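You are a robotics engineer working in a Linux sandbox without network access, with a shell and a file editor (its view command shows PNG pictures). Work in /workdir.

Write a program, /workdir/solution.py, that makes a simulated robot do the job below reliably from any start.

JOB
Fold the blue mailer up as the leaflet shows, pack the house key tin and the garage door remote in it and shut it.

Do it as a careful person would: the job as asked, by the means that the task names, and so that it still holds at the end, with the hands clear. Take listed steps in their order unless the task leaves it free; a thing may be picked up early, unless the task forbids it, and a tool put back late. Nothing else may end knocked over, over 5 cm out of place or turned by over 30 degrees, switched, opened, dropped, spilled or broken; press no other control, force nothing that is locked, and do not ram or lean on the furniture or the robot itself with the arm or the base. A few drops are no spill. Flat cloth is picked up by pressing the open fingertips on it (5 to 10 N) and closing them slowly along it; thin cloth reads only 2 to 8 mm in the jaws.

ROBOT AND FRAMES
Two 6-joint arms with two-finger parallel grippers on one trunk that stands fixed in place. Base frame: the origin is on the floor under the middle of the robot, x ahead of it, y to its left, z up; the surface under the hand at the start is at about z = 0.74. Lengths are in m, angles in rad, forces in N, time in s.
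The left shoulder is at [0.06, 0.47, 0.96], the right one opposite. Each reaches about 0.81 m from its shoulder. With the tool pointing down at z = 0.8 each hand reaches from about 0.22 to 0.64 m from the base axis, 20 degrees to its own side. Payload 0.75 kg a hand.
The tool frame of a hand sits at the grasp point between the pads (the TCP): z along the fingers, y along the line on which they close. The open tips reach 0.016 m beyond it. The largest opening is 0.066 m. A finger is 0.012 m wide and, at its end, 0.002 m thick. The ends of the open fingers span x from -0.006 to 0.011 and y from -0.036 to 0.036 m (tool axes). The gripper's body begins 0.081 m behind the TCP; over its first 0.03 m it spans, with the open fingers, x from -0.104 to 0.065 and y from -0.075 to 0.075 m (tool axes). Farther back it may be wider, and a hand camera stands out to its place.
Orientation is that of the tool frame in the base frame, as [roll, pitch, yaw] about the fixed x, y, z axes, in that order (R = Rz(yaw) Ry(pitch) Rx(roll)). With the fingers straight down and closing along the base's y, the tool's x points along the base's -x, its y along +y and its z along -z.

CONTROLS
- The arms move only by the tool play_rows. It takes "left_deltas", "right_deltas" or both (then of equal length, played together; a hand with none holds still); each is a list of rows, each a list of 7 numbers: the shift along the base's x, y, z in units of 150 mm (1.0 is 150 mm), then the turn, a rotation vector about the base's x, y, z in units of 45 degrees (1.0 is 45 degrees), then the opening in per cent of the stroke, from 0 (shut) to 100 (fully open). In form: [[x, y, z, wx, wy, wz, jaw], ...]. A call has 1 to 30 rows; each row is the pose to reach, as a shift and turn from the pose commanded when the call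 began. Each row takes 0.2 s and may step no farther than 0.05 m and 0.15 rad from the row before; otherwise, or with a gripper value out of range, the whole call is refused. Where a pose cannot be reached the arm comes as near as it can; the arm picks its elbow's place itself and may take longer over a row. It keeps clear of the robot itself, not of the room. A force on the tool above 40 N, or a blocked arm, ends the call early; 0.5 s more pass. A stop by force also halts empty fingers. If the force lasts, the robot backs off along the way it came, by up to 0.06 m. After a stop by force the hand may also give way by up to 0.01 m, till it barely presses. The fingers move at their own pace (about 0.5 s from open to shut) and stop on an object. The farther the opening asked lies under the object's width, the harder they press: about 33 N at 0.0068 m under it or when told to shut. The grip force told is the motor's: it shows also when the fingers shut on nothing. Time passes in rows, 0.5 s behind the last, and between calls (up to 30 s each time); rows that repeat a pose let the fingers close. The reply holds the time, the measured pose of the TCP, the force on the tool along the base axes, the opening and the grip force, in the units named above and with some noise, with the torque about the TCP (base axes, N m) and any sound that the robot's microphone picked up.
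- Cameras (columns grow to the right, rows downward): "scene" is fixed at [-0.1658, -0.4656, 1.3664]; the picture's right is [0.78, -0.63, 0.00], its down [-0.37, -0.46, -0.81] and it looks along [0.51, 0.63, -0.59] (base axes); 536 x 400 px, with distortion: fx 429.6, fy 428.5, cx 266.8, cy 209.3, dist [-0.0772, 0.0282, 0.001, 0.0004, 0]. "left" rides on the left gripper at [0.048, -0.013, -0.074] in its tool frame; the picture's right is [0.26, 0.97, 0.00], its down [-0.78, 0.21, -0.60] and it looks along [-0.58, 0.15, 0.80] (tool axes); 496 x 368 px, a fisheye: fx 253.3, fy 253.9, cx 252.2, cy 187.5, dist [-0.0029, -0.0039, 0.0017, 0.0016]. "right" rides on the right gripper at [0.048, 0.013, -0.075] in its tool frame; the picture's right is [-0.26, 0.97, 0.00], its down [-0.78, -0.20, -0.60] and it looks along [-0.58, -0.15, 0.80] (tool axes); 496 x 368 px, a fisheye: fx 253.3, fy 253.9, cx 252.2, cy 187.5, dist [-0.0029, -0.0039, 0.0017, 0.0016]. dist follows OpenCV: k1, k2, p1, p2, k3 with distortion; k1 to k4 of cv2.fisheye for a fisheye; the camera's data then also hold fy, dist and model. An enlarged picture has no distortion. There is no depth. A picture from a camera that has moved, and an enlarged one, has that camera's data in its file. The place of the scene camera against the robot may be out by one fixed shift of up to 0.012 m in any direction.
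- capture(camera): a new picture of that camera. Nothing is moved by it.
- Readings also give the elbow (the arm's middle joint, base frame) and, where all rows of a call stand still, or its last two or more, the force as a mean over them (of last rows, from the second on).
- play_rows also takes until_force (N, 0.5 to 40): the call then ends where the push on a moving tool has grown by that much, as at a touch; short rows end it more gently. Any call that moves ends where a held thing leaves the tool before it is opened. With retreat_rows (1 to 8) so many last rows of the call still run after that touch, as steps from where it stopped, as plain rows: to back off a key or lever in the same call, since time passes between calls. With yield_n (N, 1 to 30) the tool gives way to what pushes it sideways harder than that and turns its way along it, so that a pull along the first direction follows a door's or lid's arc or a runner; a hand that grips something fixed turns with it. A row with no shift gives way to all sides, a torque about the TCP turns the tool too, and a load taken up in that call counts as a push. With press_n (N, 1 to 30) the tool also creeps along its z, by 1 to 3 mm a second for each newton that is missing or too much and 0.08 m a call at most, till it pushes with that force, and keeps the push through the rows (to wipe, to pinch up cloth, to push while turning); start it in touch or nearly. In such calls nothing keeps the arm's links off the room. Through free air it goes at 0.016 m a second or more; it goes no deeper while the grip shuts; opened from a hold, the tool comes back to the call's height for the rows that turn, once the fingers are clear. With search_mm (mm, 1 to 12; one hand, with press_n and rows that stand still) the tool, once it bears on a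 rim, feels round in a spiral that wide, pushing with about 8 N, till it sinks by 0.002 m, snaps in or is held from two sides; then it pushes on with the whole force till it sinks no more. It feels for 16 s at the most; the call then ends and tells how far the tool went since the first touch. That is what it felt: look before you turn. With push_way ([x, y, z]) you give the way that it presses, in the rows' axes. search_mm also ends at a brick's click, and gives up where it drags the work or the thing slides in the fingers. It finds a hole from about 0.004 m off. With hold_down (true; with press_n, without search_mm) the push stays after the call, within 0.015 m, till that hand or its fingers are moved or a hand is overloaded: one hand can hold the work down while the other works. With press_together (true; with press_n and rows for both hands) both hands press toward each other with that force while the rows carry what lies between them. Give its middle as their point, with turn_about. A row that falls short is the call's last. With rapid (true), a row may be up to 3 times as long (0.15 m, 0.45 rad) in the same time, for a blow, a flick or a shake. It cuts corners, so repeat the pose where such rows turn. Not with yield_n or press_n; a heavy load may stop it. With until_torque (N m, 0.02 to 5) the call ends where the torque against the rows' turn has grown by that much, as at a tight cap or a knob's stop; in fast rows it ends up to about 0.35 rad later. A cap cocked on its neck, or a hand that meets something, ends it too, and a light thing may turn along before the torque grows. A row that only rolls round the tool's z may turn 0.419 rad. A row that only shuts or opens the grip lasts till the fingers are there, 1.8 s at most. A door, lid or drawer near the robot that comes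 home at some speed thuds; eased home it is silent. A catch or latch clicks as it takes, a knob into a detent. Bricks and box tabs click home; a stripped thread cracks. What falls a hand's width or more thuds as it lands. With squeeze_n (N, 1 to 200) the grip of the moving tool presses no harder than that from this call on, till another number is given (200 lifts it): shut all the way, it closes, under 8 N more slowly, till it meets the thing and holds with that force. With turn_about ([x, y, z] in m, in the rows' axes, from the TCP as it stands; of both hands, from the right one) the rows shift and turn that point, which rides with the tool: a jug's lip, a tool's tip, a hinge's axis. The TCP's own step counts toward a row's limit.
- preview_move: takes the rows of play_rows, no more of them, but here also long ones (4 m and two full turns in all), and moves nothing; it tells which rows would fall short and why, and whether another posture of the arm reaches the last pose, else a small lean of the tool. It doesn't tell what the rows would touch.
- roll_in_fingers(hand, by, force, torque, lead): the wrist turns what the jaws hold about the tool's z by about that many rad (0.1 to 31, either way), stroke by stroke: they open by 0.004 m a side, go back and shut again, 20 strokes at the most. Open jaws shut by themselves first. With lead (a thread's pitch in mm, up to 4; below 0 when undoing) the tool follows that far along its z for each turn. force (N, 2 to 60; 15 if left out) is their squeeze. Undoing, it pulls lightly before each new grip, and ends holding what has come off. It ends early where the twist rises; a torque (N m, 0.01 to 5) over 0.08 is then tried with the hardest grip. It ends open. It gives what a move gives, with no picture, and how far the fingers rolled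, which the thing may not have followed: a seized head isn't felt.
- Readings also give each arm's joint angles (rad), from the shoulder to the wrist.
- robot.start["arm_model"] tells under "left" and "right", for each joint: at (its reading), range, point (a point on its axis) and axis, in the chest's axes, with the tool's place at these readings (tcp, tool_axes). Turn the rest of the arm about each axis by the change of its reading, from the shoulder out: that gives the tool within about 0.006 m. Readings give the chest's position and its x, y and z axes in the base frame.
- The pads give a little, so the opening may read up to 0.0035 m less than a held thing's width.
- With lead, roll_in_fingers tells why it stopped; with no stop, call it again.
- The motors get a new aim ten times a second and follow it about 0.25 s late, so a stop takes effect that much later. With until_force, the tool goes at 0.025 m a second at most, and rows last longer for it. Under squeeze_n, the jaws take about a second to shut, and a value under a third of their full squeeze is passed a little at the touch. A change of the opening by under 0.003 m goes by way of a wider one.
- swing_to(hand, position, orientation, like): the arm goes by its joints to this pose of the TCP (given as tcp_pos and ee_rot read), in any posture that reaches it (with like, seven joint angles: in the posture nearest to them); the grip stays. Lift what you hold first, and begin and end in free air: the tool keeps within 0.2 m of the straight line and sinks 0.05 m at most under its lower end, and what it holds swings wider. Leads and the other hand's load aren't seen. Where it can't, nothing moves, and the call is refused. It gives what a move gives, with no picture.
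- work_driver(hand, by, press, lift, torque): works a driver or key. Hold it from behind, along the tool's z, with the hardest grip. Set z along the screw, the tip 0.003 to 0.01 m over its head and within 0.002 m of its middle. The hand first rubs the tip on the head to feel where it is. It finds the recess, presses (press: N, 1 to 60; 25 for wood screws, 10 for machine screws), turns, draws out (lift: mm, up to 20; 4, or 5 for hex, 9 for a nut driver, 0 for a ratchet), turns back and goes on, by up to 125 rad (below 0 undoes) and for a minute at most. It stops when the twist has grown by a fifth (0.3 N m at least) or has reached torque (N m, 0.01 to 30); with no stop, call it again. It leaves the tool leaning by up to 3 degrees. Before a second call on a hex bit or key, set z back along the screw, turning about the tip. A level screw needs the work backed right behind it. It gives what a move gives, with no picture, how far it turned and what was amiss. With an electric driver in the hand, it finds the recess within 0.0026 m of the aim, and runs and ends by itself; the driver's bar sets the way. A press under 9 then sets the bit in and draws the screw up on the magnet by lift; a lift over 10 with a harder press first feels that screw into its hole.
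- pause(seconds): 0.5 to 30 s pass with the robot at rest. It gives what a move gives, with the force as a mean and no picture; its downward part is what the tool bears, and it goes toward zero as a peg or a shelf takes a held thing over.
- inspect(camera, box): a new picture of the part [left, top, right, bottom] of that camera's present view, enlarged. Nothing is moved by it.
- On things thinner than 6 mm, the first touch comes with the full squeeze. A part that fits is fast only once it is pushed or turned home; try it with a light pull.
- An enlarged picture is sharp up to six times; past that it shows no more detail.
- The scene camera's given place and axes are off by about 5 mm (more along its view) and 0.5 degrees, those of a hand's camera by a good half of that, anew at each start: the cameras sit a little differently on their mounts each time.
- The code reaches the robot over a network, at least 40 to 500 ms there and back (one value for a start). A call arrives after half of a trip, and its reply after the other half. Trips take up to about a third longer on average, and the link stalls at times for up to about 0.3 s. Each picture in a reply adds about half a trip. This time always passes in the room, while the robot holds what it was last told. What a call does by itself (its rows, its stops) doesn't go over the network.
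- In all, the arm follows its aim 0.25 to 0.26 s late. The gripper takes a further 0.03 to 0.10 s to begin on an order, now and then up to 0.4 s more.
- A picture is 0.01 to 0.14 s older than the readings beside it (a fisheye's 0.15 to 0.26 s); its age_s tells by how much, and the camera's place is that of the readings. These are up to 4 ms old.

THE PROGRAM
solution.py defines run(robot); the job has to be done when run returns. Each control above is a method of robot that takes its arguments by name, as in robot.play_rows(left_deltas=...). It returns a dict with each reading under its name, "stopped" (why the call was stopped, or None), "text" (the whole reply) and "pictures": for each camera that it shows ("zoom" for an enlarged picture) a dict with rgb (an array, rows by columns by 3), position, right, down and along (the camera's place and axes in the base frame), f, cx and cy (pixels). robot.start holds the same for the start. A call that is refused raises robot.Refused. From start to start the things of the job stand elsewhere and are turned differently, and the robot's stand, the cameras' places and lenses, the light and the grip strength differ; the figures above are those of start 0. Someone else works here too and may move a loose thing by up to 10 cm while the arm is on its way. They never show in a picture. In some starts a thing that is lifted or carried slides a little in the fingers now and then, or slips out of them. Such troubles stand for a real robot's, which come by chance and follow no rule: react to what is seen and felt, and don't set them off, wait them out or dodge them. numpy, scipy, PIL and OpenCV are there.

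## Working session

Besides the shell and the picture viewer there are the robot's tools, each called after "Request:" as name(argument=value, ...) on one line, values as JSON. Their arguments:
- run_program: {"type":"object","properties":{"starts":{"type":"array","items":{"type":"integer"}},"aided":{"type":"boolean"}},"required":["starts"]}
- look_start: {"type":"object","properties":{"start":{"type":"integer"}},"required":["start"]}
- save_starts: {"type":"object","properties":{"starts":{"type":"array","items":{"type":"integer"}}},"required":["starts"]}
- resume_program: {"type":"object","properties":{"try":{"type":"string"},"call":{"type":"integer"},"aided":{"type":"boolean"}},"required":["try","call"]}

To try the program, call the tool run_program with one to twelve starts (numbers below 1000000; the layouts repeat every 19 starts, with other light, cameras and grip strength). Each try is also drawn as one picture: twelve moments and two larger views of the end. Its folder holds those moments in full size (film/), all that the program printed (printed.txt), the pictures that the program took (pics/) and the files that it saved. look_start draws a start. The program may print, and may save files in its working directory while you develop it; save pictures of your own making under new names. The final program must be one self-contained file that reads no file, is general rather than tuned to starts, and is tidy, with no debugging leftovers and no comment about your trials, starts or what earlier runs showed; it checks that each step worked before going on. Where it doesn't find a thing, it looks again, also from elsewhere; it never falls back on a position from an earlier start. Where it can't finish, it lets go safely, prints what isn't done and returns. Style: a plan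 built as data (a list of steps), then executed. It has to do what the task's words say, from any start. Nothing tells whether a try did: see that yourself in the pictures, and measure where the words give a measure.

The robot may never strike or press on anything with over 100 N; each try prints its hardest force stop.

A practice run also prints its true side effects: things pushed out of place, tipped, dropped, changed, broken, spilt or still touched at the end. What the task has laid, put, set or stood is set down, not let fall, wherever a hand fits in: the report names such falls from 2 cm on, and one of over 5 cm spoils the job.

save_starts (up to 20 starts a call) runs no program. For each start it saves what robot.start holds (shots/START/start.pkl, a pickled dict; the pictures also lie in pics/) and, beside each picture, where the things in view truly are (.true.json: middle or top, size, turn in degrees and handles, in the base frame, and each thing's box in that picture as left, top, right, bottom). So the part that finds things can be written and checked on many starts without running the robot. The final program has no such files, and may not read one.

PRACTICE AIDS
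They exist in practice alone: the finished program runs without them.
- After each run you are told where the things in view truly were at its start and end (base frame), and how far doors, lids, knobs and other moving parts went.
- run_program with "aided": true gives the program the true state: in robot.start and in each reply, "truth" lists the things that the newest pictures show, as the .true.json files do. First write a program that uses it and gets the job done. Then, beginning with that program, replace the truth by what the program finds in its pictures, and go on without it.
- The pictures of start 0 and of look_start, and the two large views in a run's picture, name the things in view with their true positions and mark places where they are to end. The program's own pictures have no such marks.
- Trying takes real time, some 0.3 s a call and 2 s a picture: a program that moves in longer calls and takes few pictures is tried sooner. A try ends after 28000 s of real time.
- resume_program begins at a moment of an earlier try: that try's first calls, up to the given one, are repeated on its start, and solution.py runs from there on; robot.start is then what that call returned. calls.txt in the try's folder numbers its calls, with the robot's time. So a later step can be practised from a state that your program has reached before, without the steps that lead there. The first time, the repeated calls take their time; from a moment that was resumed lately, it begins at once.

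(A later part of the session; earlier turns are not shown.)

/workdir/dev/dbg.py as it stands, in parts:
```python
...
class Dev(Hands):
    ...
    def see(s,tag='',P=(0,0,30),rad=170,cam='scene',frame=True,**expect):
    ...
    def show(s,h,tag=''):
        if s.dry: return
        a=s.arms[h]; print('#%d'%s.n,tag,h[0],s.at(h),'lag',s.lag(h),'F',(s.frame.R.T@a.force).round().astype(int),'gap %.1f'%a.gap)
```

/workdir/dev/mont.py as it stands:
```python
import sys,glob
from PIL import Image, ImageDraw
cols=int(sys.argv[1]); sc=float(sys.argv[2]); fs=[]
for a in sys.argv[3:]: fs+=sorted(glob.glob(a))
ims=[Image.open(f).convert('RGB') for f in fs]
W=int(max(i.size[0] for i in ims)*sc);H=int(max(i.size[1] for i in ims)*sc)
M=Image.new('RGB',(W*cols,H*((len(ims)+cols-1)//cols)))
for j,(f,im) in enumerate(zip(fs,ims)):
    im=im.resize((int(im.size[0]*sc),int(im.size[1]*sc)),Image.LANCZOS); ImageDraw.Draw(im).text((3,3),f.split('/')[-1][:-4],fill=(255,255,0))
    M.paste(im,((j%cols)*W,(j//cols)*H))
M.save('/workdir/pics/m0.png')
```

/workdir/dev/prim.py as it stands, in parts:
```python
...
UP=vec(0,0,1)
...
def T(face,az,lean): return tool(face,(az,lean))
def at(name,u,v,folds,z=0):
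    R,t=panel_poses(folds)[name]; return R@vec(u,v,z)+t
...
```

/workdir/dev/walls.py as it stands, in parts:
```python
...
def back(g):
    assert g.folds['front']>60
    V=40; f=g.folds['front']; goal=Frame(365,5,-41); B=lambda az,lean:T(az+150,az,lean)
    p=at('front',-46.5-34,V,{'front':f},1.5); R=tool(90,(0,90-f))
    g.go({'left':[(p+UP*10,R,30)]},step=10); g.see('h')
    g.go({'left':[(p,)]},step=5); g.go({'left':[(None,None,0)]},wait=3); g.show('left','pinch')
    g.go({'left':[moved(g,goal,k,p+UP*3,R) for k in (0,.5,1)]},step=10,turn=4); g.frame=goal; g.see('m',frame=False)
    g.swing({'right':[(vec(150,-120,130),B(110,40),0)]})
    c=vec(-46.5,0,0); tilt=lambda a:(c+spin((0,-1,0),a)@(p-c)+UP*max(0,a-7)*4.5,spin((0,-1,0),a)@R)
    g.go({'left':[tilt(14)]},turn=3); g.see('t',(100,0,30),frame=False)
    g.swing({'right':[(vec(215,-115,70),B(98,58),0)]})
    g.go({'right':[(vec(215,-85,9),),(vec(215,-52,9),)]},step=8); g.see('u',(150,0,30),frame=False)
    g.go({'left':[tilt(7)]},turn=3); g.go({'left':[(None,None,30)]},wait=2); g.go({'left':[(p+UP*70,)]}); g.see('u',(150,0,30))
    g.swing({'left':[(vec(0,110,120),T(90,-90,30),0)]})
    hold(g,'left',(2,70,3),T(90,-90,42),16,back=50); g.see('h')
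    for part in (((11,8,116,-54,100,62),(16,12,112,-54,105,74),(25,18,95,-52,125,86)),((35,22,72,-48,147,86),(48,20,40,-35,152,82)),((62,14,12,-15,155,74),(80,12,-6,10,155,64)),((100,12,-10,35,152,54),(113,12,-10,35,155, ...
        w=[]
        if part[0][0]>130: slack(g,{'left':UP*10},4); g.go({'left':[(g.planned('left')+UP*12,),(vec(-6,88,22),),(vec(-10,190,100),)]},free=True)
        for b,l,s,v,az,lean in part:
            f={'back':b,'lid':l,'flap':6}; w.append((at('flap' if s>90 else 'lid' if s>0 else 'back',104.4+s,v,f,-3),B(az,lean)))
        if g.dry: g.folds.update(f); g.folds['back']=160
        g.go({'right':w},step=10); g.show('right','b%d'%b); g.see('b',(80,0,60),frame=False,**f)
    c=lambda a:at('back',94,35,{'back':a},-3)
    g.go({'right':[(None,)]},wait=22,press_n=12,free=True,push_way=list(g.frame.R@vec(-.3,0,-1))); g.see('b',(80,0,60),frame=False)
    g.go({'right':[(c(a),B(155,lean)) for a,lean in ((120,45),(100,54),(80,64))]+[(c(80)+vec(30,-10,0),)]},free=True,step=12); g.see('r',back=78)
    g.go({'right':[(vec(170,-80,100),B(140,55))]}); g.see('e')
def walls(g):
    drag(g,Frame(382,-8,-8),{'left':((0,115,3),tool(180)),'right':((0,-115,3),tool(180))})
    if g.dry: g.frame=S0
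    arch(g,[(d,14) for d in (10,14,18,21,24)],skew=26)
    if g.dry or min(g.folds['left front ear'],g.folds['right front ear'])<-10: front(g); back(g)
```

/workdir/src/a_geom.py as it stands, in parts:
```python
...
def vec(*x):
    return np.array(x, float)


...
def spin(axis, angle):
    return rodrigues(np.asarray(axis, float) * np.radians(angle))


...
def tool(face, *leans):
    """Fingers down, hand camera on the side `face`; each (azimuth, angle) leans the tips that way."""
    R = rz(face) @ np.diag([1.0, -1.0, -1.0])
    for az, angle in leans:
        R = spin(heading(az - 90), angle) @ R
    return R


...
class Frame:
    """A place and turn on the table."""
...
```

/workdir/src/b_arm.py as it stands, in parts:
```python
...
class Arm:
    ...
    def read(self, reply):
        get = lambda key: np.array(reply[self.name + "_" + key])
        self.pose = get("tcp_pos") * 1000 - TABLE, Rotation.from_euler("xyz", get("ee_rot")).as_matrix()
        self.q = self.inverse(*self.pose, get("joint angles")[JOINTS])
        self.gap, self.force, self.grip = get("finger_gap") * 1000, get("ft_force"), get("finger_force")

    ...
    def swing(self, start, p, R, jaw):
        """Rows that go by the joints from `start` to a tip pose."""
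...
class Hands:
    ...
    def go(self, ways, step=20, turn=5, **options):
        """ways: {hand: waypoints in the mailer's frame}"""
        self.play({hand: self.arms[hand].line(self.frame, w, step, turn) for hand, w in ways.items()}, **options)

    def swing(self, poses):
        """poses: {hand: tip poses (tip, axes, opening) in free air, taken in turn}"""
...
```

```bash
cd /workdir && awk '/^#44 /,/^#46 /' runs/049_start11/texts.txt | cut -c1-400; awk '/^#58 /,/^#59 /' runs/049_start11/texts.txt | grep -v "^left_\|^right_\|^chest" | cut -c1-600
```

```text
#44 t: 84.3
left_tcp_pos: [0.3501, 0.0625, 0.8036]
left_ee_rot: [2.855, 0.066, 0.866]
left_ft_force: [1.8, -3.6, -3.2]
left_moment: [0.08, 0.0, 0.0]
left_finger_gap: 0.0023
left_finger_force: 33.7
left_joint angles: [0.955, 0.557, 0.0, 1.695, -0.016, 0.597, -1.3]
left_elbow: [0.1814, 0.2972, 1.1834]
right_tcp_pos: [0.4037, -0.1923, 0.8996]
right_ee_rot: [2.676, 0.545, -2.625]
right_ft_force: [4.4, 2.0, -1.5]
right_moment: [0.06, 0.04, 0.0]
right_finger_gap: 0.0
right_finger_force: 24.8
right_joint angles: [0.464, 0.183, 0.0, 2.08, 0.993, 0.599, -0.955]
right_elbow: [0.1622, -0.4196, 1.2427]
right joints allow a turn about the tool's z of: [4.014, -2.094]
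chest position: [0.0, -0.0001, 0.9599]
chest axes: [[1.0, 0.0, 0.0], [0.0, 1.0, 0.0], [0.0, 0.0, 1.0]]
#45 t: 86.0
left_tcp_pos: [0.3364, 0.0703, 0.8279]
left_ee_rot: [2.623, 0.066, 0.846]
left_ft_force: [2.1, -4.7, -2.9]
left_moment: [0.13, 0.08, 0.06]
left_finger_gap: 0.0023
left_finger_force: 32.8
left_joint angles: [0.998, 0.408, 0.0, 1.943, -0.284, 0.284, -1.026]
left_elbow: [0.1551, 0.3245, 1.2113]
right_tcp_pos: [0.4035, -0.1928, 0.8995]
right_ee_rot: [2.681, 0.545, -2.62]
right_ft_force: [2.8, 1.7, -1.2]
right_moment: [0.04, 0.03, -0.01]
right_finger_gap: 0.0
right_finger_force: 24.7
right_joint angles: [0.464, 0.183, 0.0, 2.08, 0.988, 0.599, -0.955]
right_elbow: [0.1622, -0.4196, 1.2427]
left joints allow a turn about the tool's z of: [1.92, -4.014]
chest position: [0.0, -0.0001, 0.9599]
chest axes: [[1.0, 0.0, 0.0], [0.0, 1.0, 0.0], [0.0, 0.0, 1.0]]
#47 t: 88.5
left_tcp_pos: [0.3361, 0.0704, 0.8283]
left_ee_rot: [2.619, 0.066, 0.843]
left_ft_force: [2.1, -3.7, -2.1]
left_moment: [0.13, 0.08, 0.03]
left_finger_gap: 0.0023
left_finger_force: 33.4
left_joint angles: [0.998, 0.407, 0.0, 1.944, -0.29, 0.281, -1.025]
left_elbow: [0.1551, 0.3245, 1.2113]
right_tcp_pos: [0.4521, -0.2407, 0.8254]
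right_ee_rot: [2.421, 0.84, -3.056]
right_ft_force: [1.7, 1.5, 1.0]
right_moment: [-0.1, 0.09, 0.0]
right_finger_gap: 0.0
right_finger_force: 24.5
right_joint angles: [0.293, 0.464, 0.0, 2.274, 2.253, 0.75, -2.246]
right_elbow: [0.2422, -0.4161, 1.2032]
right joints allow a turn about the tool's z of: [5.236, -0.698]
chest position: [0.0, -0.0001, 0.9599]
chest axes: [[1.0, 0.0, 0.0], [0.0, 1.0, 0.0], [0.0, 0.0, 1.0]]
#48 t: 92.0
left_tcp_pos: [0.3359, 0.0705, 0.8286]
left_ee_rot: [2.62, 0.072, 0.854]
left_ft_force: [2.3, -1.4, -2.0]
left_moment: [0.19, -0.03, 0.3]
left_finger_gap: 0.0024
left_finger_force: 32.6
left_joint angles: [0.998, 0.405, 0.0, 1.946, -0.29, 0.281, -1.014]
left_elbow: [0.1581, 0.3253, 1.2128]
right_tcp_pos: [0.5005, -0.1954, 0.7626]
right_ee_rot: [2.421, 0.839, -3.06]
right_ft_force: [-3.4, -3.5, 3.0]
right_moment: [0.03, -0.01, 0.01]
right_finger_gap: 0.0
right_finger_force: 24.4
right_joint angles: [0.375, 0.75, 0.0, 1.988, 2.358, 0.728, -2.283]
right_elbow: [0.2892, -0.3796, 1.1398]
right joints allow a turn about the tool's z of: [5.236, -0.698]
chest position: [0.0, -0.0001, 0.9599]
chest axes: [[1.0, 0.0, 0.0], [0.0, 1.0, 0.0], [0.0, 0.0, 1.0]]
#50 t: 93.7
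left_tcp_pos: [0.3449, 0.0676, 0.8037]
left_ee_rot: [2.728, 0.066, 0.864]
left_ft_force: [-2.4, 4.4, 2.8]
left_moment: [-0.29, 0.17, -0.11]
left_finger_gap: 0.0024
left_finger_force: 32.7
left_joint angles: [0.974, 0.503, 0.0, 1.836, -0.126, 0.391, -1.185]
left_elbow: [0.171, 0.3095, 1.1952]
right_tcp_pos: [0.5015, -0.1938, 0.7626]
right_ee_rot: [2.421, 0.842, -3.057]
right_ft_force: [-2.1, -3.2, 4.3]
right_moment: [0.04, 0.02, 0.04]
right_finger_gap: 0.0
right_finger_force: 24.3
right_joint angles: [0.379, 0.752, 0.0, 1.984, 2.358, 0.726, -2.281]
right_elbow: [0.2927, -0.3758, 1.1368]
left joints allow a turn about the tool's z of: [1.745, -4.189]
chest position: [0.0, -0.0001, 0.9599]
chest axes: [[1.0, 0.0, 0.0001], [0.0, 1.0, 0.0], [-0.0001, 0.0, 1.0]]
#51 t: 95.2
left_tcp_pos: [0.3454, 0.0671, 0.8019]
left_ee_rot: [2.731, 0.066, 0.866]
left_ft_force: [-2.2, 3.2, 0.4]
left_mean force: [-1.97, 3.34, 1.59]
left_moment: [-0.07, -0.04, 0.03]
left_finger_gap: 0.0303
left_finger_force: 0.0
left_joint angles: [0.974, 0.508, 0.0, 1.831, -0.124, 0.393, -1.185]
left_elbow: [0.1706, 0.3065, 1.1937]
right_tcp_pos: [0.5014, -0.1933, 0.7627]
right_ee_rot: [2.421, 0.842, -3.057]
right_ft_force: [-3.2, -2.4, 4.1]
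right_mean force: [-3.24, -2.94, 3.91]
right_moment: [0.03, -0.04, -0.01]
right_finger_gap: 0.0
right_finger_force: 24.9
right_joint angles: [0.379, 0.754, 0.0, 1.983, 2.358, 0.726, -2.281]
right_elbow: [0.2927, -0.3758, 1.1368]
left joints allow a turn about the tool's z of: [1.745, -4.189]
chest position: [0.0, -0.0001, 0.9599]
chest axes: [[1.0, 0.0, 0.0], [0.0, 1.0, 0.0], [0.0, 0.0, 1.0]]
#52 t: 96.7
left_tcp_pos: [0.3488, 0.0627, 0.8704]
left_ee_rot: [2.735, 0.07, 0.86]
left_ft_force: [-0.4, 0.9, -2.2]
left_moment: [-0.09, -0.06, 0.0]
left_finger_gap: 0.0303
left_finger_force: 0.1
left_joint angles: [0.97, 0.384, 0.0, 1.759, -0.075, 0.59, -1.243]
left_elbow: [0.1566, 0.3315, 1.2158]
right_tcp_pos: [0.5015, -0.1929, 0.7627]
right_ee_rot: [2.421, 0.843, -3.056]
right_ft_force: [-3.0, -2.9, 3.3]
right_moment: [0.04, -0.01, -0.01]
right_finger_gap: 0.0
right_finger_force: 24.7
right_joint angles: [0.38, 0.754, 0.0, 1.981, 2.358, 0.726, -2.281]
right_elbow: [0.2927, -0.3758, 1.1368]
left joints allow a turn about the tool's z of: [1.745, -4.189]
chest position: [0.0, -0.0001, 0.9599]
chest axes: [[1.0, 0.0, 0.0], [0.0, 1.0, 0.0], [0.0, 0.0, 1.0]]
#54 t: 99.4
left_tcp_pos: [0.4607, 0.0865, 0.8839]
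left_ee_rot: [3.079, 0.571, 0.888]
left_ft_force: [-4.4, 3.5, 0.2]
left_moment: [0.0, -0.09, 0.05]
left_finger_gap: 0.0
left_finger_force: 23.8
left_joint angles: [0.567, 0.785, 0.0, 1.047, 0.588, 1.351, -1.813]
left_elbow: [0.2736, 0.3314, 1.1302]
right_tcp_pos: [0.5015, -0.1921, 0.7624]
right_ee_rot: [2.421, 0.843, -3.056]
right_ft_force: [-2.9, -2.4, 4.0]
right_moment: [0.02, 0.0, -0.03]
right_finger_gap: 0.0
right_finger_force: 24.4
right_joint angles: [0.382, 0.754, 0.0, 1.981, 2.358, 0.726, -2.281]
right_elbow: [0.2876, -0.3766, 1.1394]
left joints allow a turn about the tool's z of: [1.222, -4.712]
chest position: [-0.0001, -0.0001, 0.9599]
chest axes: [[1.0, 0.0, 0.0001], [0.0, 1.0, 0.0], [-0.0001, 0.0, 1.0]]
#55 t: 100.7
left_tcp_pos: [0.437, 0.0581, 0.8102]
left_ee_rot: [3.077, 0.737, 0.878]
left_ft_force: [0.1, 0.0, 0.0]
left_moment: [0.02, 0.07, -0.09]
left_finger_gap: 0.0
left_finger_force: 23.4
left_joint angles: [0.586, 0.925, 0.0, 1.114, 0.792, 1.237, -1.977]
left_elbow: [0.2901, 0.3205, 1.0936]
right_tcp_pos: [0.5016, -0.192, 0.7624]
right_ee_rot: [2.421, 0.843, -3.056]
right_ft_force: [-2.3, -2.6, 4.0]
right_moment: [-0.03, 0.04, -0.01]
right_finger_gap: 0.0
right_finger_force: 25.1
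right_joint angles: [0.382, 0.754, 0.0, 1.979, 2.358, 0.726, -2.281]
right_elbow: [0.2876, -0.3766, 1.1394]
left joints allow a turn about the tool's z of: [1.047, -4.887]
chest position: [-0.0001, -0.0001, 0.9599]
chest axes: [[1.0, 0.0, 0.0001], [0.0, 1.0, 0.0], [-0.0001, 0.0, 1.0]]
#56 t: 101.9
left_tcp_pos: [0.4394, 0.0578, 0.782]
left_ee_rot: [3.075, 0.738, 0.879]
left_ft_force: [-3.4, 2.4, 2.3]
left_moment: [0.06, 0.06, -0.1]
left_finger_gap: 0.0
left_finger_force: 23.5
left_joint angles: [0.585, 0.988, 0.0, 1.093, 0.806, 1.208, -2.009]
left_elbow: [0.2948, 0.3112, 1.0754]
right_tcp_pos: [0.5017, -0.1919, 0.7624]
right_ee_rot: [2.421, 0.843, -3.056]
right_ft_force: [-1.8, -3.0, 4.5]
right_moment: [0.02, 0.02, 0.0]
right_finger_gap: 0.0
right_finger_force: 24.4
right_joint angles: [0.382, 0.754, 0.0, 1.979, 2.358, 0.726, -2.281]
right_elbow: [0.2876, -0.3766, 1.1394]
left joints allow a turn about the tool's z of: [1.047, -5.061]
chest position: [-0.0001, -0.0001, 0.9599]
chest axes: [[1.0, 0.0, 0.0001], [0.0, 1.0, 0.0], [-0.0001, 0.0, 1.0]]
#57 t: 103.1
left_tcp_pos: [0.4418, 0.0564, 0.7673]
left_ee_rot: [3.058, 0.737, 0.871]
left_ft_force: [-0.6, 1.4, 1.2]
left_moment: [0.08, 0.06, -0.07]
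left_finger_gap: 0.0
left_finger_force: 23.8
left_joint angles: [0.585, 1.018, 0.0, 1.084, 0.815, 1.18, -2.035]
left_elbow: [0.2974, 0.3108, 1.0647]
right_tcp_pos: [0.5017, -0.1919, 0.7624]
right_ee_rot: [2.419, 0.843, -3.056]
right_ft_force: [-1.6, -3.3, 5.3]
right_moment: [0.03, 0.01, 0.01]
right_finger_gap: 0.0
right_finger_force: 24.8
right_joint angles: [0.382, 0.756, 0.0, 1.979, 2.358, 0.726, -2.281]
right_elbow: [0.2876, -0.3766, 1.1394]
left joints allow a turn about the tool's z of: [0.873, -5.061]
chest position: [-0.0001, -0.0001, 0.9599]
chest axes: [[1.0, 0.0, 0.0001], [0.0, 1.0, 0.0], [-0.0001, 0.0, 1.0]]
#58 t: 105.4
left_tcp_pos: [0.4451, 0.0523, 0.7639]
left_ee_rot: [3.033, 0.754, 0.862]
left_ft_force: [-9.2, 7.4, 16.5]
left_mean force: [-6.96, 7.1, 14.17]
left_still pressing with: 16
left_moment: [0.09, 0.13, -0.1]
left_finger_gap: 0.0
left_finger_force: 23.2
left_joint angles: [0.581, 1.038, 0.0, 1.065, 0.843, 1.176, -2.053]
left_elbow: [0.3022, 0.3115, 1.0597]
right_tcp_pos: [0.5017, -0.1916, 0.7623]
right_ee_rot: [2.421, 0.843, -3.054]
right_ft_force: [-1.4, -2.3, 3.4]
right_mean force: [-1.51, -1.4, 2.5]
right_moment: [0.0, 0.0, 0.0]
right_finger_gap: 0.0
right_finger_force: 23.4
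right_joint angles: [0.382, 0.756, 0.0, 1.979, 2.358, 0.726, -2.281]
right_elbow: [0.2876, -0.3766, 1.1394]
left joints allow a turn about the tool's z of: [0.873, -5.061]
chest position: [-0.0003, -0.0001, 0.9599]
chest axes: [[1.0, 0.0, 0.0004], [0.0, 1.0, -0.0001], [-0.0004, 0.0001, 1.0]]
#60 t: 109.1
left_tcp_pos: [0.4455, 0.0519, 0.7639]
left_ee_rot: [3.032, 0.754, 0.86]
left_ft_force: [-6.6, 6.3, 16.7]
left_still pressing with: 16
left_moment: [0.03, 0.13, -0.06]
left_finger_gap: 0.0
left_finger_force: 23.5
left_joint angles: [0.581, 1.04, 0.0, 1.061, 0.843, 1.175, -2.053]
left_elbow: [0.2999, 0.3088, 1.0599]
right_tcp_pos: [0.4945, -0.1684, 0.837]
right_ee_rot: [1.593, 1.031, 3.04]
right_ft_force: [-3.1, -0.3, 2.9]
right_moment: [-0.05, -0.01, -0.07]
right_finger_gap: 0.0
right_finger_force: 24.9
right_joint angles: [0.246, 0.904, 0.0, 1.712, 1.887, 1.379, -2.105]
right_elbow: [0.3229, -0.4028, 1.0977]
right joints allow a turn about the tool's z of: [5.061, -0.873]
chest position: [-0.0003, 0.0, 0.9599]
chest axes: [[1.0, 0.0, 0.0003], [0.0, 1.0, -0.0001], [-0.0003, 0.0001, 1.0]]
#62 t: 111.9
left_tcp_pos: [0.4457, 0.0518, 0.7639]
left_ee_rot: [3.03, 0.756, 0.858]
left_ft_force: [-1.8, 4.9, 16.8]
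left_still pressing with: 16
left_moment: [0.1, 0.24, -0.17]
left_finger_gap: 0.0
left_finger_force: 23.7
left_joint angles: [0.581, 1.04, 0.0, 1.061, 0.843, 1.175, -2.054]
left_elbow: [0.2999, 0.3088, 1.0599]
right_tcp_pos: [0.4578, -0.1088, 0.8298]
right_ee_rot: [1.714, 1.028, -2.651]
right_ft_force: [-4.2, -2.0, 2.6]
right_moment: [0.11, 0.05, 0.06]
right_finger_gap: 0.0
right_finger_force: 24.7
right_joint angles: [0.358, 1.049, 0.0, 1.312, 1.511, 1.525, -1.822]
right_elbow: [0.3321, -0.3715, 1.0561]
right joints allow a turn about the tool's z of: [4.887, -1.222]
chest position: [-0.0003, 0.0, 0.9599]
chest axes: [[1.0, 0.0, 0.0003], [0.0, 1.0, -0.0001], [-0.0003, 0.0001, 1.0]]
#64 t: 114.6
left_tcp_pos: [0.4459, 0.0517, 0.7639]
left_ee_rot: [3.03, 0.756, 0.86]
left_ft_force: [-2.3, 4.2, 16.8]
left_still pressing with: 16
left_moment: [0.04, 0.19, -0.16]
left_finger_gap: 0.0
left_finger_force: 23.8
left_joint angles: [0.581, 1.04, 0.0, 1.061, 0.845, 1.175, -2.054]
left_elbow: [0.3032, 0.3139, 1.0597]
right_tcp_pos: [0.4479, -0.0442, 0.8014]
right_ee_rot: [2.23, 0.909, -2.153]
right_ft_force: [-0.2, 0.9, -2.4]
right_moment: [0.06, 0.07, 0.03]
right_finger_gap: 0.0
right_finger_force: 24.4
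right_joint angles: [0.506, 1.065, 0.0, 1.138, 1.288, 1.297, -1.599]
right_elbow: [0.3161, -0.332, 1.0535]
right joints allow a turn about the tool's z of: [4.538, -1.396]
chest position: [-0.0003, 0.0, 0.9599]
chest axes: [[1.0, 0.0, 0.0003], [0.0, 1.0, -0.0001], [-0.0003, 0.0001, 1.0]]
#66 t: 116.9
left_tcp_pos: [0.446, 0.0516, 0.7639]
left_ee_rot: [3.028, 0.758, 0.86]
left_ft_force: [-2.1, 3.7, 17.2]
left_still pressing with: 16
left_moment: [0.07, 0.22, -0.15]
left_finger_gap: 0.0
left_finger_force: 23.8
left_joint angles: [0.581, 1.042, 0.0, 1.061, 0.846, 1.173, -2.054]
left_elbow: [0.3032, 0.3139, 1.0597]
right_tcp_pos: [0.4387, -0.0039, 0.7983]
right_ee_rot: [2.545, 0.719, -1.907]
right_ft_force: [-2.7, -1.0, -1.7]
right_moment: [0.03, -0.06, -0.1]
right_finger_gap: 0.0
right_finger_force: 24.6
right_joint angles: [0.628, 1.037, 0.0, 1.012, 1.002, 1.159, -1.302]
right_elbow: [0.2918, -0.3002, 1.061]
right joints allow a turn about the tool's z of: [4.363, -1.745]
chest position: [-0.0003, 0.0, 0.9599]
chest axes: [[1.0, 0.0, 0.0003], [0.0, 1.0, -0.0001], [-0.0003, 0.0001, 1.0]]
#68 t: 118.7
left_tcp_pos: [0.4454, 0.0521, 0.7644]
left_ee_rot: [3.039, 0.747, 0.867]
left_ft_force: [6.1, -5.4, 6.3]
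left_moment: [-0.12, 0.02, 0.05]
left_finger_gap: 0.0
left_finger_force: 23.8
left_joint angles: [0.583, 1.037, 0.0, 1.063, 0.834, 1.173, -2.042]
left_elbow: [0.3022, 0.3121, 1.0609]
right_tcp_pos: [0.4389, -0.0037, 0.7992]
right_ee_rot: [2.548, 0.721, -1.904]
right_ft_force: [-1.8, -0.9, -1.2]
right_moment: [0.04, -0.04, -0.1]
right_finger_gap: 0.0
right_finger_force: 24.9
right_joint angles: [0.628, 1.037, 0.0, 1.011, 1.0, 1.159, -1.3]
right_elbow: [0.2918, -0.3002, 1.061]
left joints allow a turn about the tool's z of: [0.873, -5.061]
chest position: [-0.0001, -0.0002, 0.9599]
chest axes: [[1.0, 0.0, 0.0001], [0.0, 1.0, 0.0001], [-0.0001, -0.0001, 1.0]]
#69 t: 121.5
left_tcp_pos: [0.5032, 0.1632, 0.834]
left_ee_rot: [3.079, 0.738, 0.879]
left_ft_force: [0.5, -0.7, -2.6]
left_moment: [-0.02, -0.07, 0.09]
left_finger_gap: 0.0
left_finger_force: 23.4
left_joint angles: [0.361, 0.929, 0.0, 1.021, 0.721, 1.445, -2.066]
left_elbow: [0.3161, 0.3749, 1.0936]
right_tcp_pos: [0.4392, -0.0033, 0.8001]
right_ee_rot: [2.55, 0.723, -1.903]
right_ft_force: [-0.9, -0.1, -1.1]
right_moment: [0.01, 0.0, -0.06]
right_finger_gap: 0.0
right_finger_force: 24.6
right_joint angles: [0.63, 1.037, 0.0, 1.009, 1.0, 1.159, -1.3]
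right_elbow: [0.2942, -0.301, 1.0606]
left joints allow a turn about the tool's z of: [0.873, -5.061]
chest position: [0.0, -0.0001, 0.9599]
chest axes: [[1.0, 0.0, 0.0], [0.0, 1.0, 0.0], [0.0, 0.0, 1.0]]
#70 t: 122.8
left_tcp_pos: [0.5035, 0.1632, 0.8351]
left_ee_rot: [3.077, 0.738, 0.878]
left_ft_force: [1.1, -0.9, -2.6]
left_moment: [-0.04, -0.06, 0.08]
left_finger_gap: 0.0
left_finger_force: 23.5
left_joint angles: [0.36, 0.927, 0.0, 1.019, 0.721, 1.449, -2.066]
left_elbow: [0.3161, 0.3749, 1.0936]
right_tcp_pos: [0.4198, 0.0119, 0.7859]
right_ee_rot: [2.712, 0.553, -1.709]
right_ft_force: [-6.6, -4.3, 1.3]
right_moment: [0.06, -0.05, -0.04]
right_finger_gap: 0.0
right_finger_force: 24.7
right_joint angles: [0.719, 1.07, 0.0, 0.881, 0.74, 1.192, -1.122]
right_elbow: [0.2779, -0.2804, 1.0516]
right joints allow a turn about the tool's z of: [4.189, -1.92]
chest position: [0.0, -0.0001, 0.9599]
chest axes: [[1.0, 0.0, 0.0], [0.0, 1.0, 0.0], [0.0, 0.0, 1.0]]
#72 t: 128.4
left_tcp_pos: [0.5045, 0.1633, 0.8376]
left_ee_rot: [3.07, 0.736, 0.872]
left_ft_force: [0.3, -0.6, -3.2]
left_mean force: [1.26, -0.69, -2.2]
left_moment: [-0.05, -0.06, 0.05]
left_finger_gap: 0.0
left_finger_force: 23.4
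left_joint angles: [0.36, 0.923, 0.0, 1.016, 0.719, 1.449, -2.066]
left_elbow: [0.3209, 0.3724, 1.0905]
right_tcp_pos: [0.4174, 0.0195, 0.767]
right_ee_rot: [2.721, 0.569, -1.71]
right_ft_force: [-3.7, -7.4, 12.7]
right_mean force: [-3.92, -6.84, 10.22]
right_moment: [-0.13, 0.13, 0.12]
right_finger_gap: 0.0
right_finger_force: 24.5
right_joint angles: [0.731, 1.11, 0.0, 0.871, 0.759, 1.148, -1.145]
right_elbow: [0.2804, -0.2738, 1.0402]
right joints allow a turn about the tool's z of: [4.189, -1.745]
chest position: [-0.0002, -0.0002, 0.9599]
chest axes: [[1.0, 0.0, 0.0002], [0.0, 1.0, 0.0001], [-0.0002, -0.0001, 1.0]]
#74 t: 132.1
left_tcp_pos: [0.5051, 0.1633, 0.839]
left_ee_rot: [3.067, 0.735, 0.869]
left_ft_force: [2.5, -0.6, -1.7]
left_moment: [-0.03, -0.07, 0.07]
left_finger_gap: 0.0
left_finger_force: 23.5
left_joint angles: [0.36, 0.922, 0.0, 1.014, 0.719, 1.45, -2.066]
left_elbow: [0.3146, 0.3757, 1.0922]
right_tcp_pos: [0.4744, -0.0522, 0.7888]
right_ee_rot: [2.276, 0.906, -2.107]
right_ft_force: [-5.4, -2.3, 2.7]
right_moment: [-0.04, -0.06, -0.08]
right_finger_gap: 0.0
right_finger_force: 24.7
right_joint angles: [0.473, 1.157, 0.0, 0.967, 1.229, 1.335, -1.539]
right_elbow: [0.3256, -0.3329, 1.0236]
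right joints allow a turn about the tool's z of: [4.538, -1.396]
chest position: [0.0, -0.0001, 0.9599]
chest axes: [[1.0, 0.0, 0.0], [0.0, 1.0, 0.0], [0.0, 0.0, 1.0]]
#76 t: 134.6
left_tcp_pos: [0.5053, 0.1631, 0.8397]
left_ee_rot: [3.065, 0.735, 0.867]
left_ft_force: [2.4, -0.9, -1.8]
left_moment: [-0.01, -0.06, 0.05]
left_finger_gap: 0.0
left_finger_force: 24.1
left_joint angles: [0.36, 0.92, 0.0, 1.014, 0.719, 1.45, -2.066]
left_elbow: [0.3146, 0.3757, 1.0922]
right_tcp_pos: [0.4709, -0.161, 0.8603]
right_ee_rot: [2.463, 0.812, -2.245]
right_ft_force: [5.1, 1.6, -2.4]
right_moment: [0.09, 0.04, 0.05]
right_finger_gap: 0.0
right_finger_force: 24.7
right_joint angles: [0.314, 0.661, 0.0, 1.607, 1.194, 1.114, -1.599]
right_elbow: [0.2805, -0.3978, 1.1585]
right joints allow a turn about the tool's z of: [4.538, -1.396]
chest position: [0.0, -0.0001, 0.9599]
chest axes: [[1.0, 0.0, 0.0], [0.0, 1.0, 0.0], [0.0, 0.0, 1.0]]
#58 t: 105.4
left joints allow a turn about the tool's z of: [0.873, -5.061]
#60 t: 109.1
right joints allow a turn about the tool's z of: [5.061, -0.873]
#62 t: 111.9
right joints allow a turn about the tool's z of: [4.887, -1.222]
#64 t: 114.6
right joints allow a turn about the tool's z of: [4.538, -1.396]
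#66 t: 116.9
right joints allow a turn about the tool's z of: [4.363, -1.745]
#68 t: 118.7
left joints allow a turn about the tool's z of: [0.873, -5.061]
#69 t: 121.5
left joints allow a turn about the tool's z of: [0.873, -5.061]
#70 t: 122.8
right joints allow a turn about the tool's z of: [4.189, -1.92]
#72 t: 128.4
right joints allow a turn about the tool's z of: [4.189, -1.745]
#74 t: 132.1
right joints allow a turn about the tool's z of: [4.538, -1.396]
#76 t: 134.6
right joints allow a turn about the tool's z of: [4.538, -1.396]
```

```bash
cd /workdir
cat >> dev/dbg.py <<'E'
def resume(robot,run,n,frame,**folds):
    g=Dev(robot); g.frame=g.true=Frame(*frame); g.folds.update({k.replace('_',' '):v for k,v in folds.items()})
    import glob
    L=[json.loads(l) for l in open(glob.glob('/workdir/runs/%03d_*/log.txt'%run)[0])]; b=[b for b in L if b['n']<=n][-1]
    for h,a in g.arms.items():
        aim,plan,q,_=map(np.array,b[h])
        if g.dry: a.q=q
        a.aim,a.plan=a.q+aim-plan,a.q.copy()
        if g.dry: robot.r[h+'_finger_gap']=0
    if not g.dry: g.n=n
    return g
E
python3 - <<'E'
s=open('/workdir/dev/walls.py').read()
a=s.index("    g.swing({'right':[(vec(150,-120,130)"); b=s.index("    g.swing({'left':[(vec(0,110,120)")
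s=s[:a]+'''    back2(g,p,R)
def rolled(p,R,side,angle,about=121):
    E=spin((side,0,0),angle); c=vec(0,-side*about,0); return c+E@(p-c),E@R
def back2(g,p,R):
    B=lambda az,lean:T(az+150,az,lean)
    g.swing({'right':[(vec(150,-150,130),B(110,40),0)]})
    g.go({'left':[rolled(p,R,-1,a) for a in (6,12)]},turn=3,step=8); g.see('t',(100,0,30),frame=False); g.show('left')
    g.swing({'right':[(vec(215,-125,70),B(98,58),0)]})
    g.go({'right':[(vec(215,-100,14),)]},step=12,free=True)
    g.go({'right':[(vec(215,-85,11),),(vec(215,-50,10),)]},step=8); g.see('u',(150,0,30),frame=False); g.show('right')
    g.go({'left':[rolled(p,R,-1,a) for a in (6,2)]},turn=3,step=8); g.go({'left':[(None,None,30)]},wait=2); g.go({'left':[(p+UP*70,)]}); g.see('u',(150,0,30))
'''+s[b:]
open('/workdir/dev/walls.py','w').write(s)
E
cat > dev/x.py <<'E'
def run(robot):
    g=resume(robot,49,42,(365,5,-41),front=76); g.arms['left'].jaw=0
    f=76; back2(g,at('front',-46.5-34,40,{'front':f},1.5),tool(90,(0,90-f)))
E
./mk dev/prim.py dev/walls.py dev/x.py; python3 dev/dry.py
```

```text
#3 back2:500 (4 rows)  l.finger/front=2@1
#7 back2:504 (4 rows)  l.finger/front=2@4
#19 slack:421 (4 rows)  l.finger/LBE=2@1 l.finger/LW=2@1 l.bar/LW=-1@1 l.wrist/LW=-1@1
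#20 back2:509 (10 rows)  l.finger/LW=2@1 l.bar/LW=-1@1 l.wrist/LW=0@1
#23 back2:516 (11 rows)  r.finger/back=4@1
time 52 s, 24 calls
```

Request:
resume_program(try="runs/049_start11", call=42, aided=true)

```text
start 11: the program crashed; ended at 106 s after 18 calls; force stops 0; side effects: keybox is still touched; picture: runs/050_start11/film.png
truly, at the start (base frame, m): blue mailer middle [0.37, 0.053, 0.741], turned -97.0 degrees; house key tin middle [0.443, 0.358, 0.748], turned 157.0 degrees; blue mailer inside top [0.373, 0.052, 0.743], turned -97.0 degrees; garage door remote middle [0.381, -0.262, 0.748], turned -5.0 degrees; blue mailer right wall top middle [0.353, -0.091, 0.741], turned to -0.0 degrees (shut 90.0, open 0.0); blue mailer right outer wall middle [0.356, -0.059, 0.741], turned to -0.0 degrees (shut 90.0, open 0.0); blue mailer right inner wall middle [0.349, -0.122, 0.741], turned to -0.0 degrees (shut 90.0, open 0.0); blue mailer right front ear middle [0.284, -0.038, 0.741], turned to -0.0 degrees (shut 90.0, open 0.0); blue mailer right back ear middle [0.431, -0.055, 0.741], turned to 0.0 degrees (shut 90.0, open 0.0); blue mailer front wall middle [0.295, 0.062, 0.741], turned to 0.0 degrees (shut 90.0, open 0.0); blue mailer back wall middle [0.445, 0.044, 0.741], turned to -0.0 degrees (shut 90.0, open 0.0); blue mailer right lid wing middle [0.507, -0.057, 0.741], turned to 0.0 degrees (shut 90.0, open 0.0); blue mailer lid middle [0.518, 0.035, 0.741], turned to -0.0 degrees (shut 90.0, open 0.0); blue mailer left front ear middle [0.308, 0.161, 0.741], turned to -0.0 degrees (shut 90.0, open 0.0); blue mailer left outer wall middle [0.383, 0.164, 0.741], turned to -0.0 degrees (shut 90.0, open 0.0); blue mailer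 left wall top middle [0.387, 0.197, 0.741], turned to -0.0 degrees (shut 90.0, open 0.0)
truly, at the end (base frame, m): blue mailer middle [0.402, -0.011, 0.741], turned -102.0 degrees; house key tin middle [0.443, 0.358, 0.748], turned 157.0 degrees; blue mailer inside top [0.406, -0.012, 0.743], turned -102.0 degrees; garage door remote middle [0.381, -0.262, 0.748], turned -5.0 degrees; blue mailer left outer wall middle [0.426, 0.099, 0.742], turned to 0.3 degrees (shut 90.0, open 0.0); blue mailer right lid wing middle [0.529, -0.133, 0.742], turned to 0.1 degrees (shut 90.0, open 0.0); blue mailer left wall top middle [0.433, 0.13, 0.742], turned to 0.8 degrees (shut 90.0, open 0.0); blue mailer left back ear middle [0.495, 0.071, 0.742], turned to 1.0 degrees (shut 90.0, open 0.0); blue mailer right back ear middle [0.454, -0.124, 0.742], turned to 0.2 degrees (shut 90.0, open 0.0); blue mailer left front ear middle [0.351, 0.102, 0.742], turned to -0.0 degrees (shut 90.0, open 0.0); blue mailer left inner wall middle [0.439, 0.161, 0.743], turned to 0.9 degrees (shut 90.0, open 0.0); blue mailer back wall middle [0.476, -0.027, 0.741], turned to 0.0 degrees (shut 90.0, open 0.0); blue mailer front wall middle [0.329, 0.004, 0.742], turned to 0.2 degrees (shut 90.0, open 0.0); blue mailer right wall top middle [0.372, -0.153, 0.742], turned to 0.3 degrees (shut 90.0, open 0.0); blue mailer right inner wall middle [0.366, -0.184, 0.742], turned to 0.0 degrees (shut 90.0, open 0.0); blue mailer right outer wall middle [0.379, -0.121, 0.742], turned to 0.0 degrees (shut 90.0, open 0.0)
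truly, parts that move: blue mailer right wall top turns from 90 (shut) to 0 (open) degrees: -0 at the start, -0 to 0.3 on the way, 0.3 at the end; blue mailer right outer wall turns from 90 (shut) to 0 (open) degrees: -0 at the start, -2.4 to 0.3 on the way, 0 at the end; blue mailer right inner wall turns from 90 (shut) to 0 (open) degrees: -0 at the start, -0 to -0 on the way, 0 at the end; blue mailer right front ear turns from 90 (shut) to 0 (open) degrees: -0 at the start, -83.9 to -0 on the way, -1.2 at the end; blue mailer right back ear turns from 90 (shut) to 0 (open) degrees: 0 at the start, 0 to 0.2 on the way, 0.2 at the end; blue mailer front wall turns from 90 (shut) to 0 (open) degrees: 0 at the start, -1.9 to 3.6 on the way, 0.2 at the end; blue mailer back wall turns from 90 (shut) to 0 (open) degrees: -0 at the start, -0.1 to 1.3 on the way, 0 at the end; blue mailer right lid wing turns from 90 (shut) to 0 (open) degrees: 0 at the start, 0 to 0.1 on the way, 0.1 at the end
#46 01t front=0 RFE=-1 @398,-6,-12
#46  l [-53.7  49.2  51.2] lag [1.  0.2 0.7] F [ 4 -2 -3] gap 0.1
#50 02u  @398,-6,-12
#50  r [214.5 -51.2   5.9] lag [-0.5 -1.2 -4.1] F [-1 -2  1] gap 0.0
#54 03u  @398,-6,-12
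#60 04h  @402,-11,-12
Traceback (most recent call last):
  File "solution.py", line 525, in run
    f=76; back2(g,at('front',-46.5-34,40,{'front':f},1.5),tool(90,(0,90-f)))
          ~~~~~^^^^^^^^^^^^^^^^^^^^^^^^^^^^^^^^^^^^^^^^^^^^^^^^^^^^^^^^^^^^^
  File "solution.py", line 513, in back2
    g.go({'right':w},step=10); g.show('right','b%d'%b); g.see('b',(80,0,60),frame=False,**f)
    ~~~~^^^^^^^^^^^^^^^^^^^^^
  File "solution.py", line 293, in go
    self.play({hand: self.arms[hand].line(self.frame, w, step, turn) for hand, w in ways.items()}, **options)
                     ~~~~~~~~~~~~~~~~~~~~^^^^^^^^^^^^^^^^^^^^^^^^^^^
  File "solution.py", line 230, in line
    q = self.solve(p + (p1 - p) * k, rodrigues(w * k) @ R, q)
  File "solution.py", line 215, in solve
    raise Trouble("the %s hand cannot reach %s (joints %s)" % (self.name, p.round(), np.degrees(q).round()))
<run_path>.Trouble: the right hand cannot reach [ 583. -104.   72.] (joints [ 15.  71.  45.  84.  78. -84.])
```

```bash
cd /workdir && echo 'def run(robot): walls(Dev(robot))' > dev/x.py && ./mk dev/prim.py dev/walls.py dev/x.py
```

```text
(no output)
```

Request:
run_program(starts=[11], aided=true)

```text
start 11: the program crashed; ended at 70 s after 36 calls; force stops 0; side effects: none; picture: runs/051_start11/film.png
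truly, at the start (base frame, m): blue mailer middle [0.37, 0.053, 0.741], turned -97.0 degrees; house key tin middle [0.443, 0.358, 0.748], turned 157.0 degrees; blue mailer inside top [0.373, 0.052, 0.743], turned -97.0 degrees; garage door remote middle [0.381, -0.262, 0.748], turned -5.0 degrees; blue mailer right wall top middle [0.353, -0.091, 0.741], turned to -0.0 degrees (shut 90.0, open 0.0); blue mailer right outer wall middle [0.356, -0.059, 0.741], turned to -0.0 degrees (shut 90.0, open 0.0); blue mailer right inner wall middle [0.349, -0.122, 0.741], turned to -0.0 degrees (shut 90.0, open 0.0); blue mailer right front ear middle [0.284, -0.038, 0.741], turned to -0.0 degrees (shut 90.0, open 0.0); blue mailer right back ear middle [0.431, -0.055, 0.741], turned to 0.0 degrees (shut 90.0, open 0.0); blue mailer front wall middle [0.295, 0.062, 0.741], turned to 0.0 degrees (shut 90.0, open 0.0); blue mailer back wall middle [0.445, 0.044, 0.741], turned to -0.0 degrees (shut 90.0, open 0.0); blue mailer right lid wing middle [0.507, -0.057, 0.741], turned to 0.0 degrees (shut 90.0, open 0.0); blue mailer lid middle [0.518, 0.035, 0.741], turned to -0.0 degrees (shut 90.0, open 0.0); blue mailer left front ear middle [0.308, 0.161, 0.741], turned to -0.0 degrees (shut 90.0, open 0.0); blue mailer left outer wall middle [0.383, 0.164, 0.741], turned to -0.0 degrees (shut 90.0, open 0.0); blue mailer left wall top middle [0.387, 0.197, 0.741], turned to -0.0 degrees (shut 90.0, open 0.0)
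truly, at the end (base frame, m): blue mailer middle [0.395, -0.007, 0.742], turned -102.0 degrees; house key tin middle [0.443, 0.358, 0.748], turned 157.0 degrees; blue mailer inside top [0.399, -0.007, 0.744], turned -102.0 degrees; garage door remote middle [0.381, -0.262, 0.748], turned -5.0 degrees; blue mailer front wall middle [0.321, 0.009, 0.743], turned to 0.6 degrees (shut 90.0, open 0.0); blue mailer left front ear middle [0.343, 0.107, 0.742], turned to -0.1 degrees (shut 90.0, open 0.0); blue mailer left outer wall middle [0.418, 0.104, 0.742], turned to 0.0 degrees (shut 90.0, open 0.0); blue mailer right back ear middle [0.446, -0.12, 0.742], turned to 0.2 degrees (shut 90.0, open 0.0); blue mailer back wall middle [0.469, -0.022, 0.742], turned to 0.0 degrees (shut 90.0, open 0.0); blue mailer left wall top middle [0.425, 0.135, 0.742], turned to 0.9 degrees (shut 90.0, open 0.0); blue mailer right lid wing middle [0.521, -0.128, 0.742], turned to 0.0 degrees (shut 90.0, open 0.0); blue mailer right outer wall middle [0.372, -0.117, 0.742], turned to 0.1 degrees (shut 90.0, open 0.0); blue mailer lid middle [0.541, -0.037, 0.742], turned to 0.1 degrees (shut 90.0, open 0.0); blue mailer right wall top middle [0.365, -0.148, 0.743], turned to 0.3 degrees (shut 90.0, open 0.0); blue mailer left back ear middle [0.488, 0.076, 0.742], turned to 1.1 degrees (shut 90.0, open 0.0); blue mailer left inner wall middle [0.431, 0.166, 0.743], turned to 1.0 degrees (shut 90.0, open 0.0)
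truly, parts that move: blue mailer right wall top turns from 90 (shut) to 0 (open) degrees: -0 at the start, -0 to 0.4 on the way, 0.3 at the end; blue mailer right outer wall turns from 90 (shut) to 0 (open) degrees: -0 at the start, -3.2 to 0.3 on the way, 0.1 at the end; blue mailer right inner wall turns from 90 (shut) to 0 (open) degrees: -0 at the start, -0 to -0 on the way, -0 at the end; blue mailer right front ear turns from 90 (shut) to 0 (open) degrees: -0 at the start, -86.2 to -0 on the way, -0.1 at the end; blue mailer right back ear turns from 90 (shut) to 0 (open) degrees: 0 at the start, 0 to 0.2 on the way, 0.2 at the end; blue mailer front wall turns from 90 (shut) to 0 (open) degrees: 0 at the start, -1.7 to 4.3 on the way, 0.6 at the end; blue mailer back wall turns from 90 (shut) to 0 (open) degrees: -0 at the start, -0.1 to 0.5 on the way, 0 at the end; blue mailer right lid wing turns from 90 (shut) to 0 (open) degrees: 0 at the start, 0 to 0 on the way, 0 at the end
#7 01drag  @382,4,-7
dn -12,-1 F1,6|-14,1 F-1,10
10 2,-2 F-13,6|3,0 F-15,8
14 10,-2 F-5,3|10,1 F-6,1
18 11,-2 F-14,13|12,-0 F-19,13
21 18,-2 F-5,2|19,1 F-5,2
#16 02r LFE=-3 LI=1 RFE=-32 RO=-2 @383,2,-8 tilt 5
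#20 under l [-64.6  37.4  21.3] lag [-2.2  2.4 -0.6] F [ 1 -1  1] gap 65.8
#21 03u RFE=-29 @396,-2,-10 tilt 4
#26 04h front=4 LFE=-0 RFE=-0 RO=0 @398,1,-10
#26 held l [-81.7  34.6  19. ] lag [-3.2  3.4 -3. ] F [0 0 1] gap 65.8
#28 138 l [-0.6 38.1 35.2] lag [-1.8  2.3 -1.6] F [-3  2  1] gap 27.8
#29 05f front=1 @402,2,-12
#30 pressed l [14.2 25.2  5.1] lag [0. 0. 0.] F [-7  7 13] gap 28.3
#31 06f  @402,2,-12
#33 07r  @402,2,-12
Traceback (most recent call last):
  File "solution.py", line 523, in run
    def run(robot): walls(Dev(robot))
                    ~~~~~^^^^^^^^^^^^
  File "solution.py", line 522, in walls
    if g.dry or min(g.folds['left front ear'],g.folds['right front ear'])<-10: front(g); back(g)
                                                                                         ~~~~^^^
  File "solution.py", line 488, in back
    assert g.folds['front']>60
           ^^^^^^^^^^^^^^^^^^^
AssertionError
```

```bash
cd /workdir && python3 dev/mont.py 3 0.75 runs/051_start11/02r.png runs/051_start11/03u.png runs/051_start11/04h.png; python3 -c "
from PIL import Image; print(Image.open('/workdir/pics/m0.png').size)"
```

```text
(1206, 297)
```

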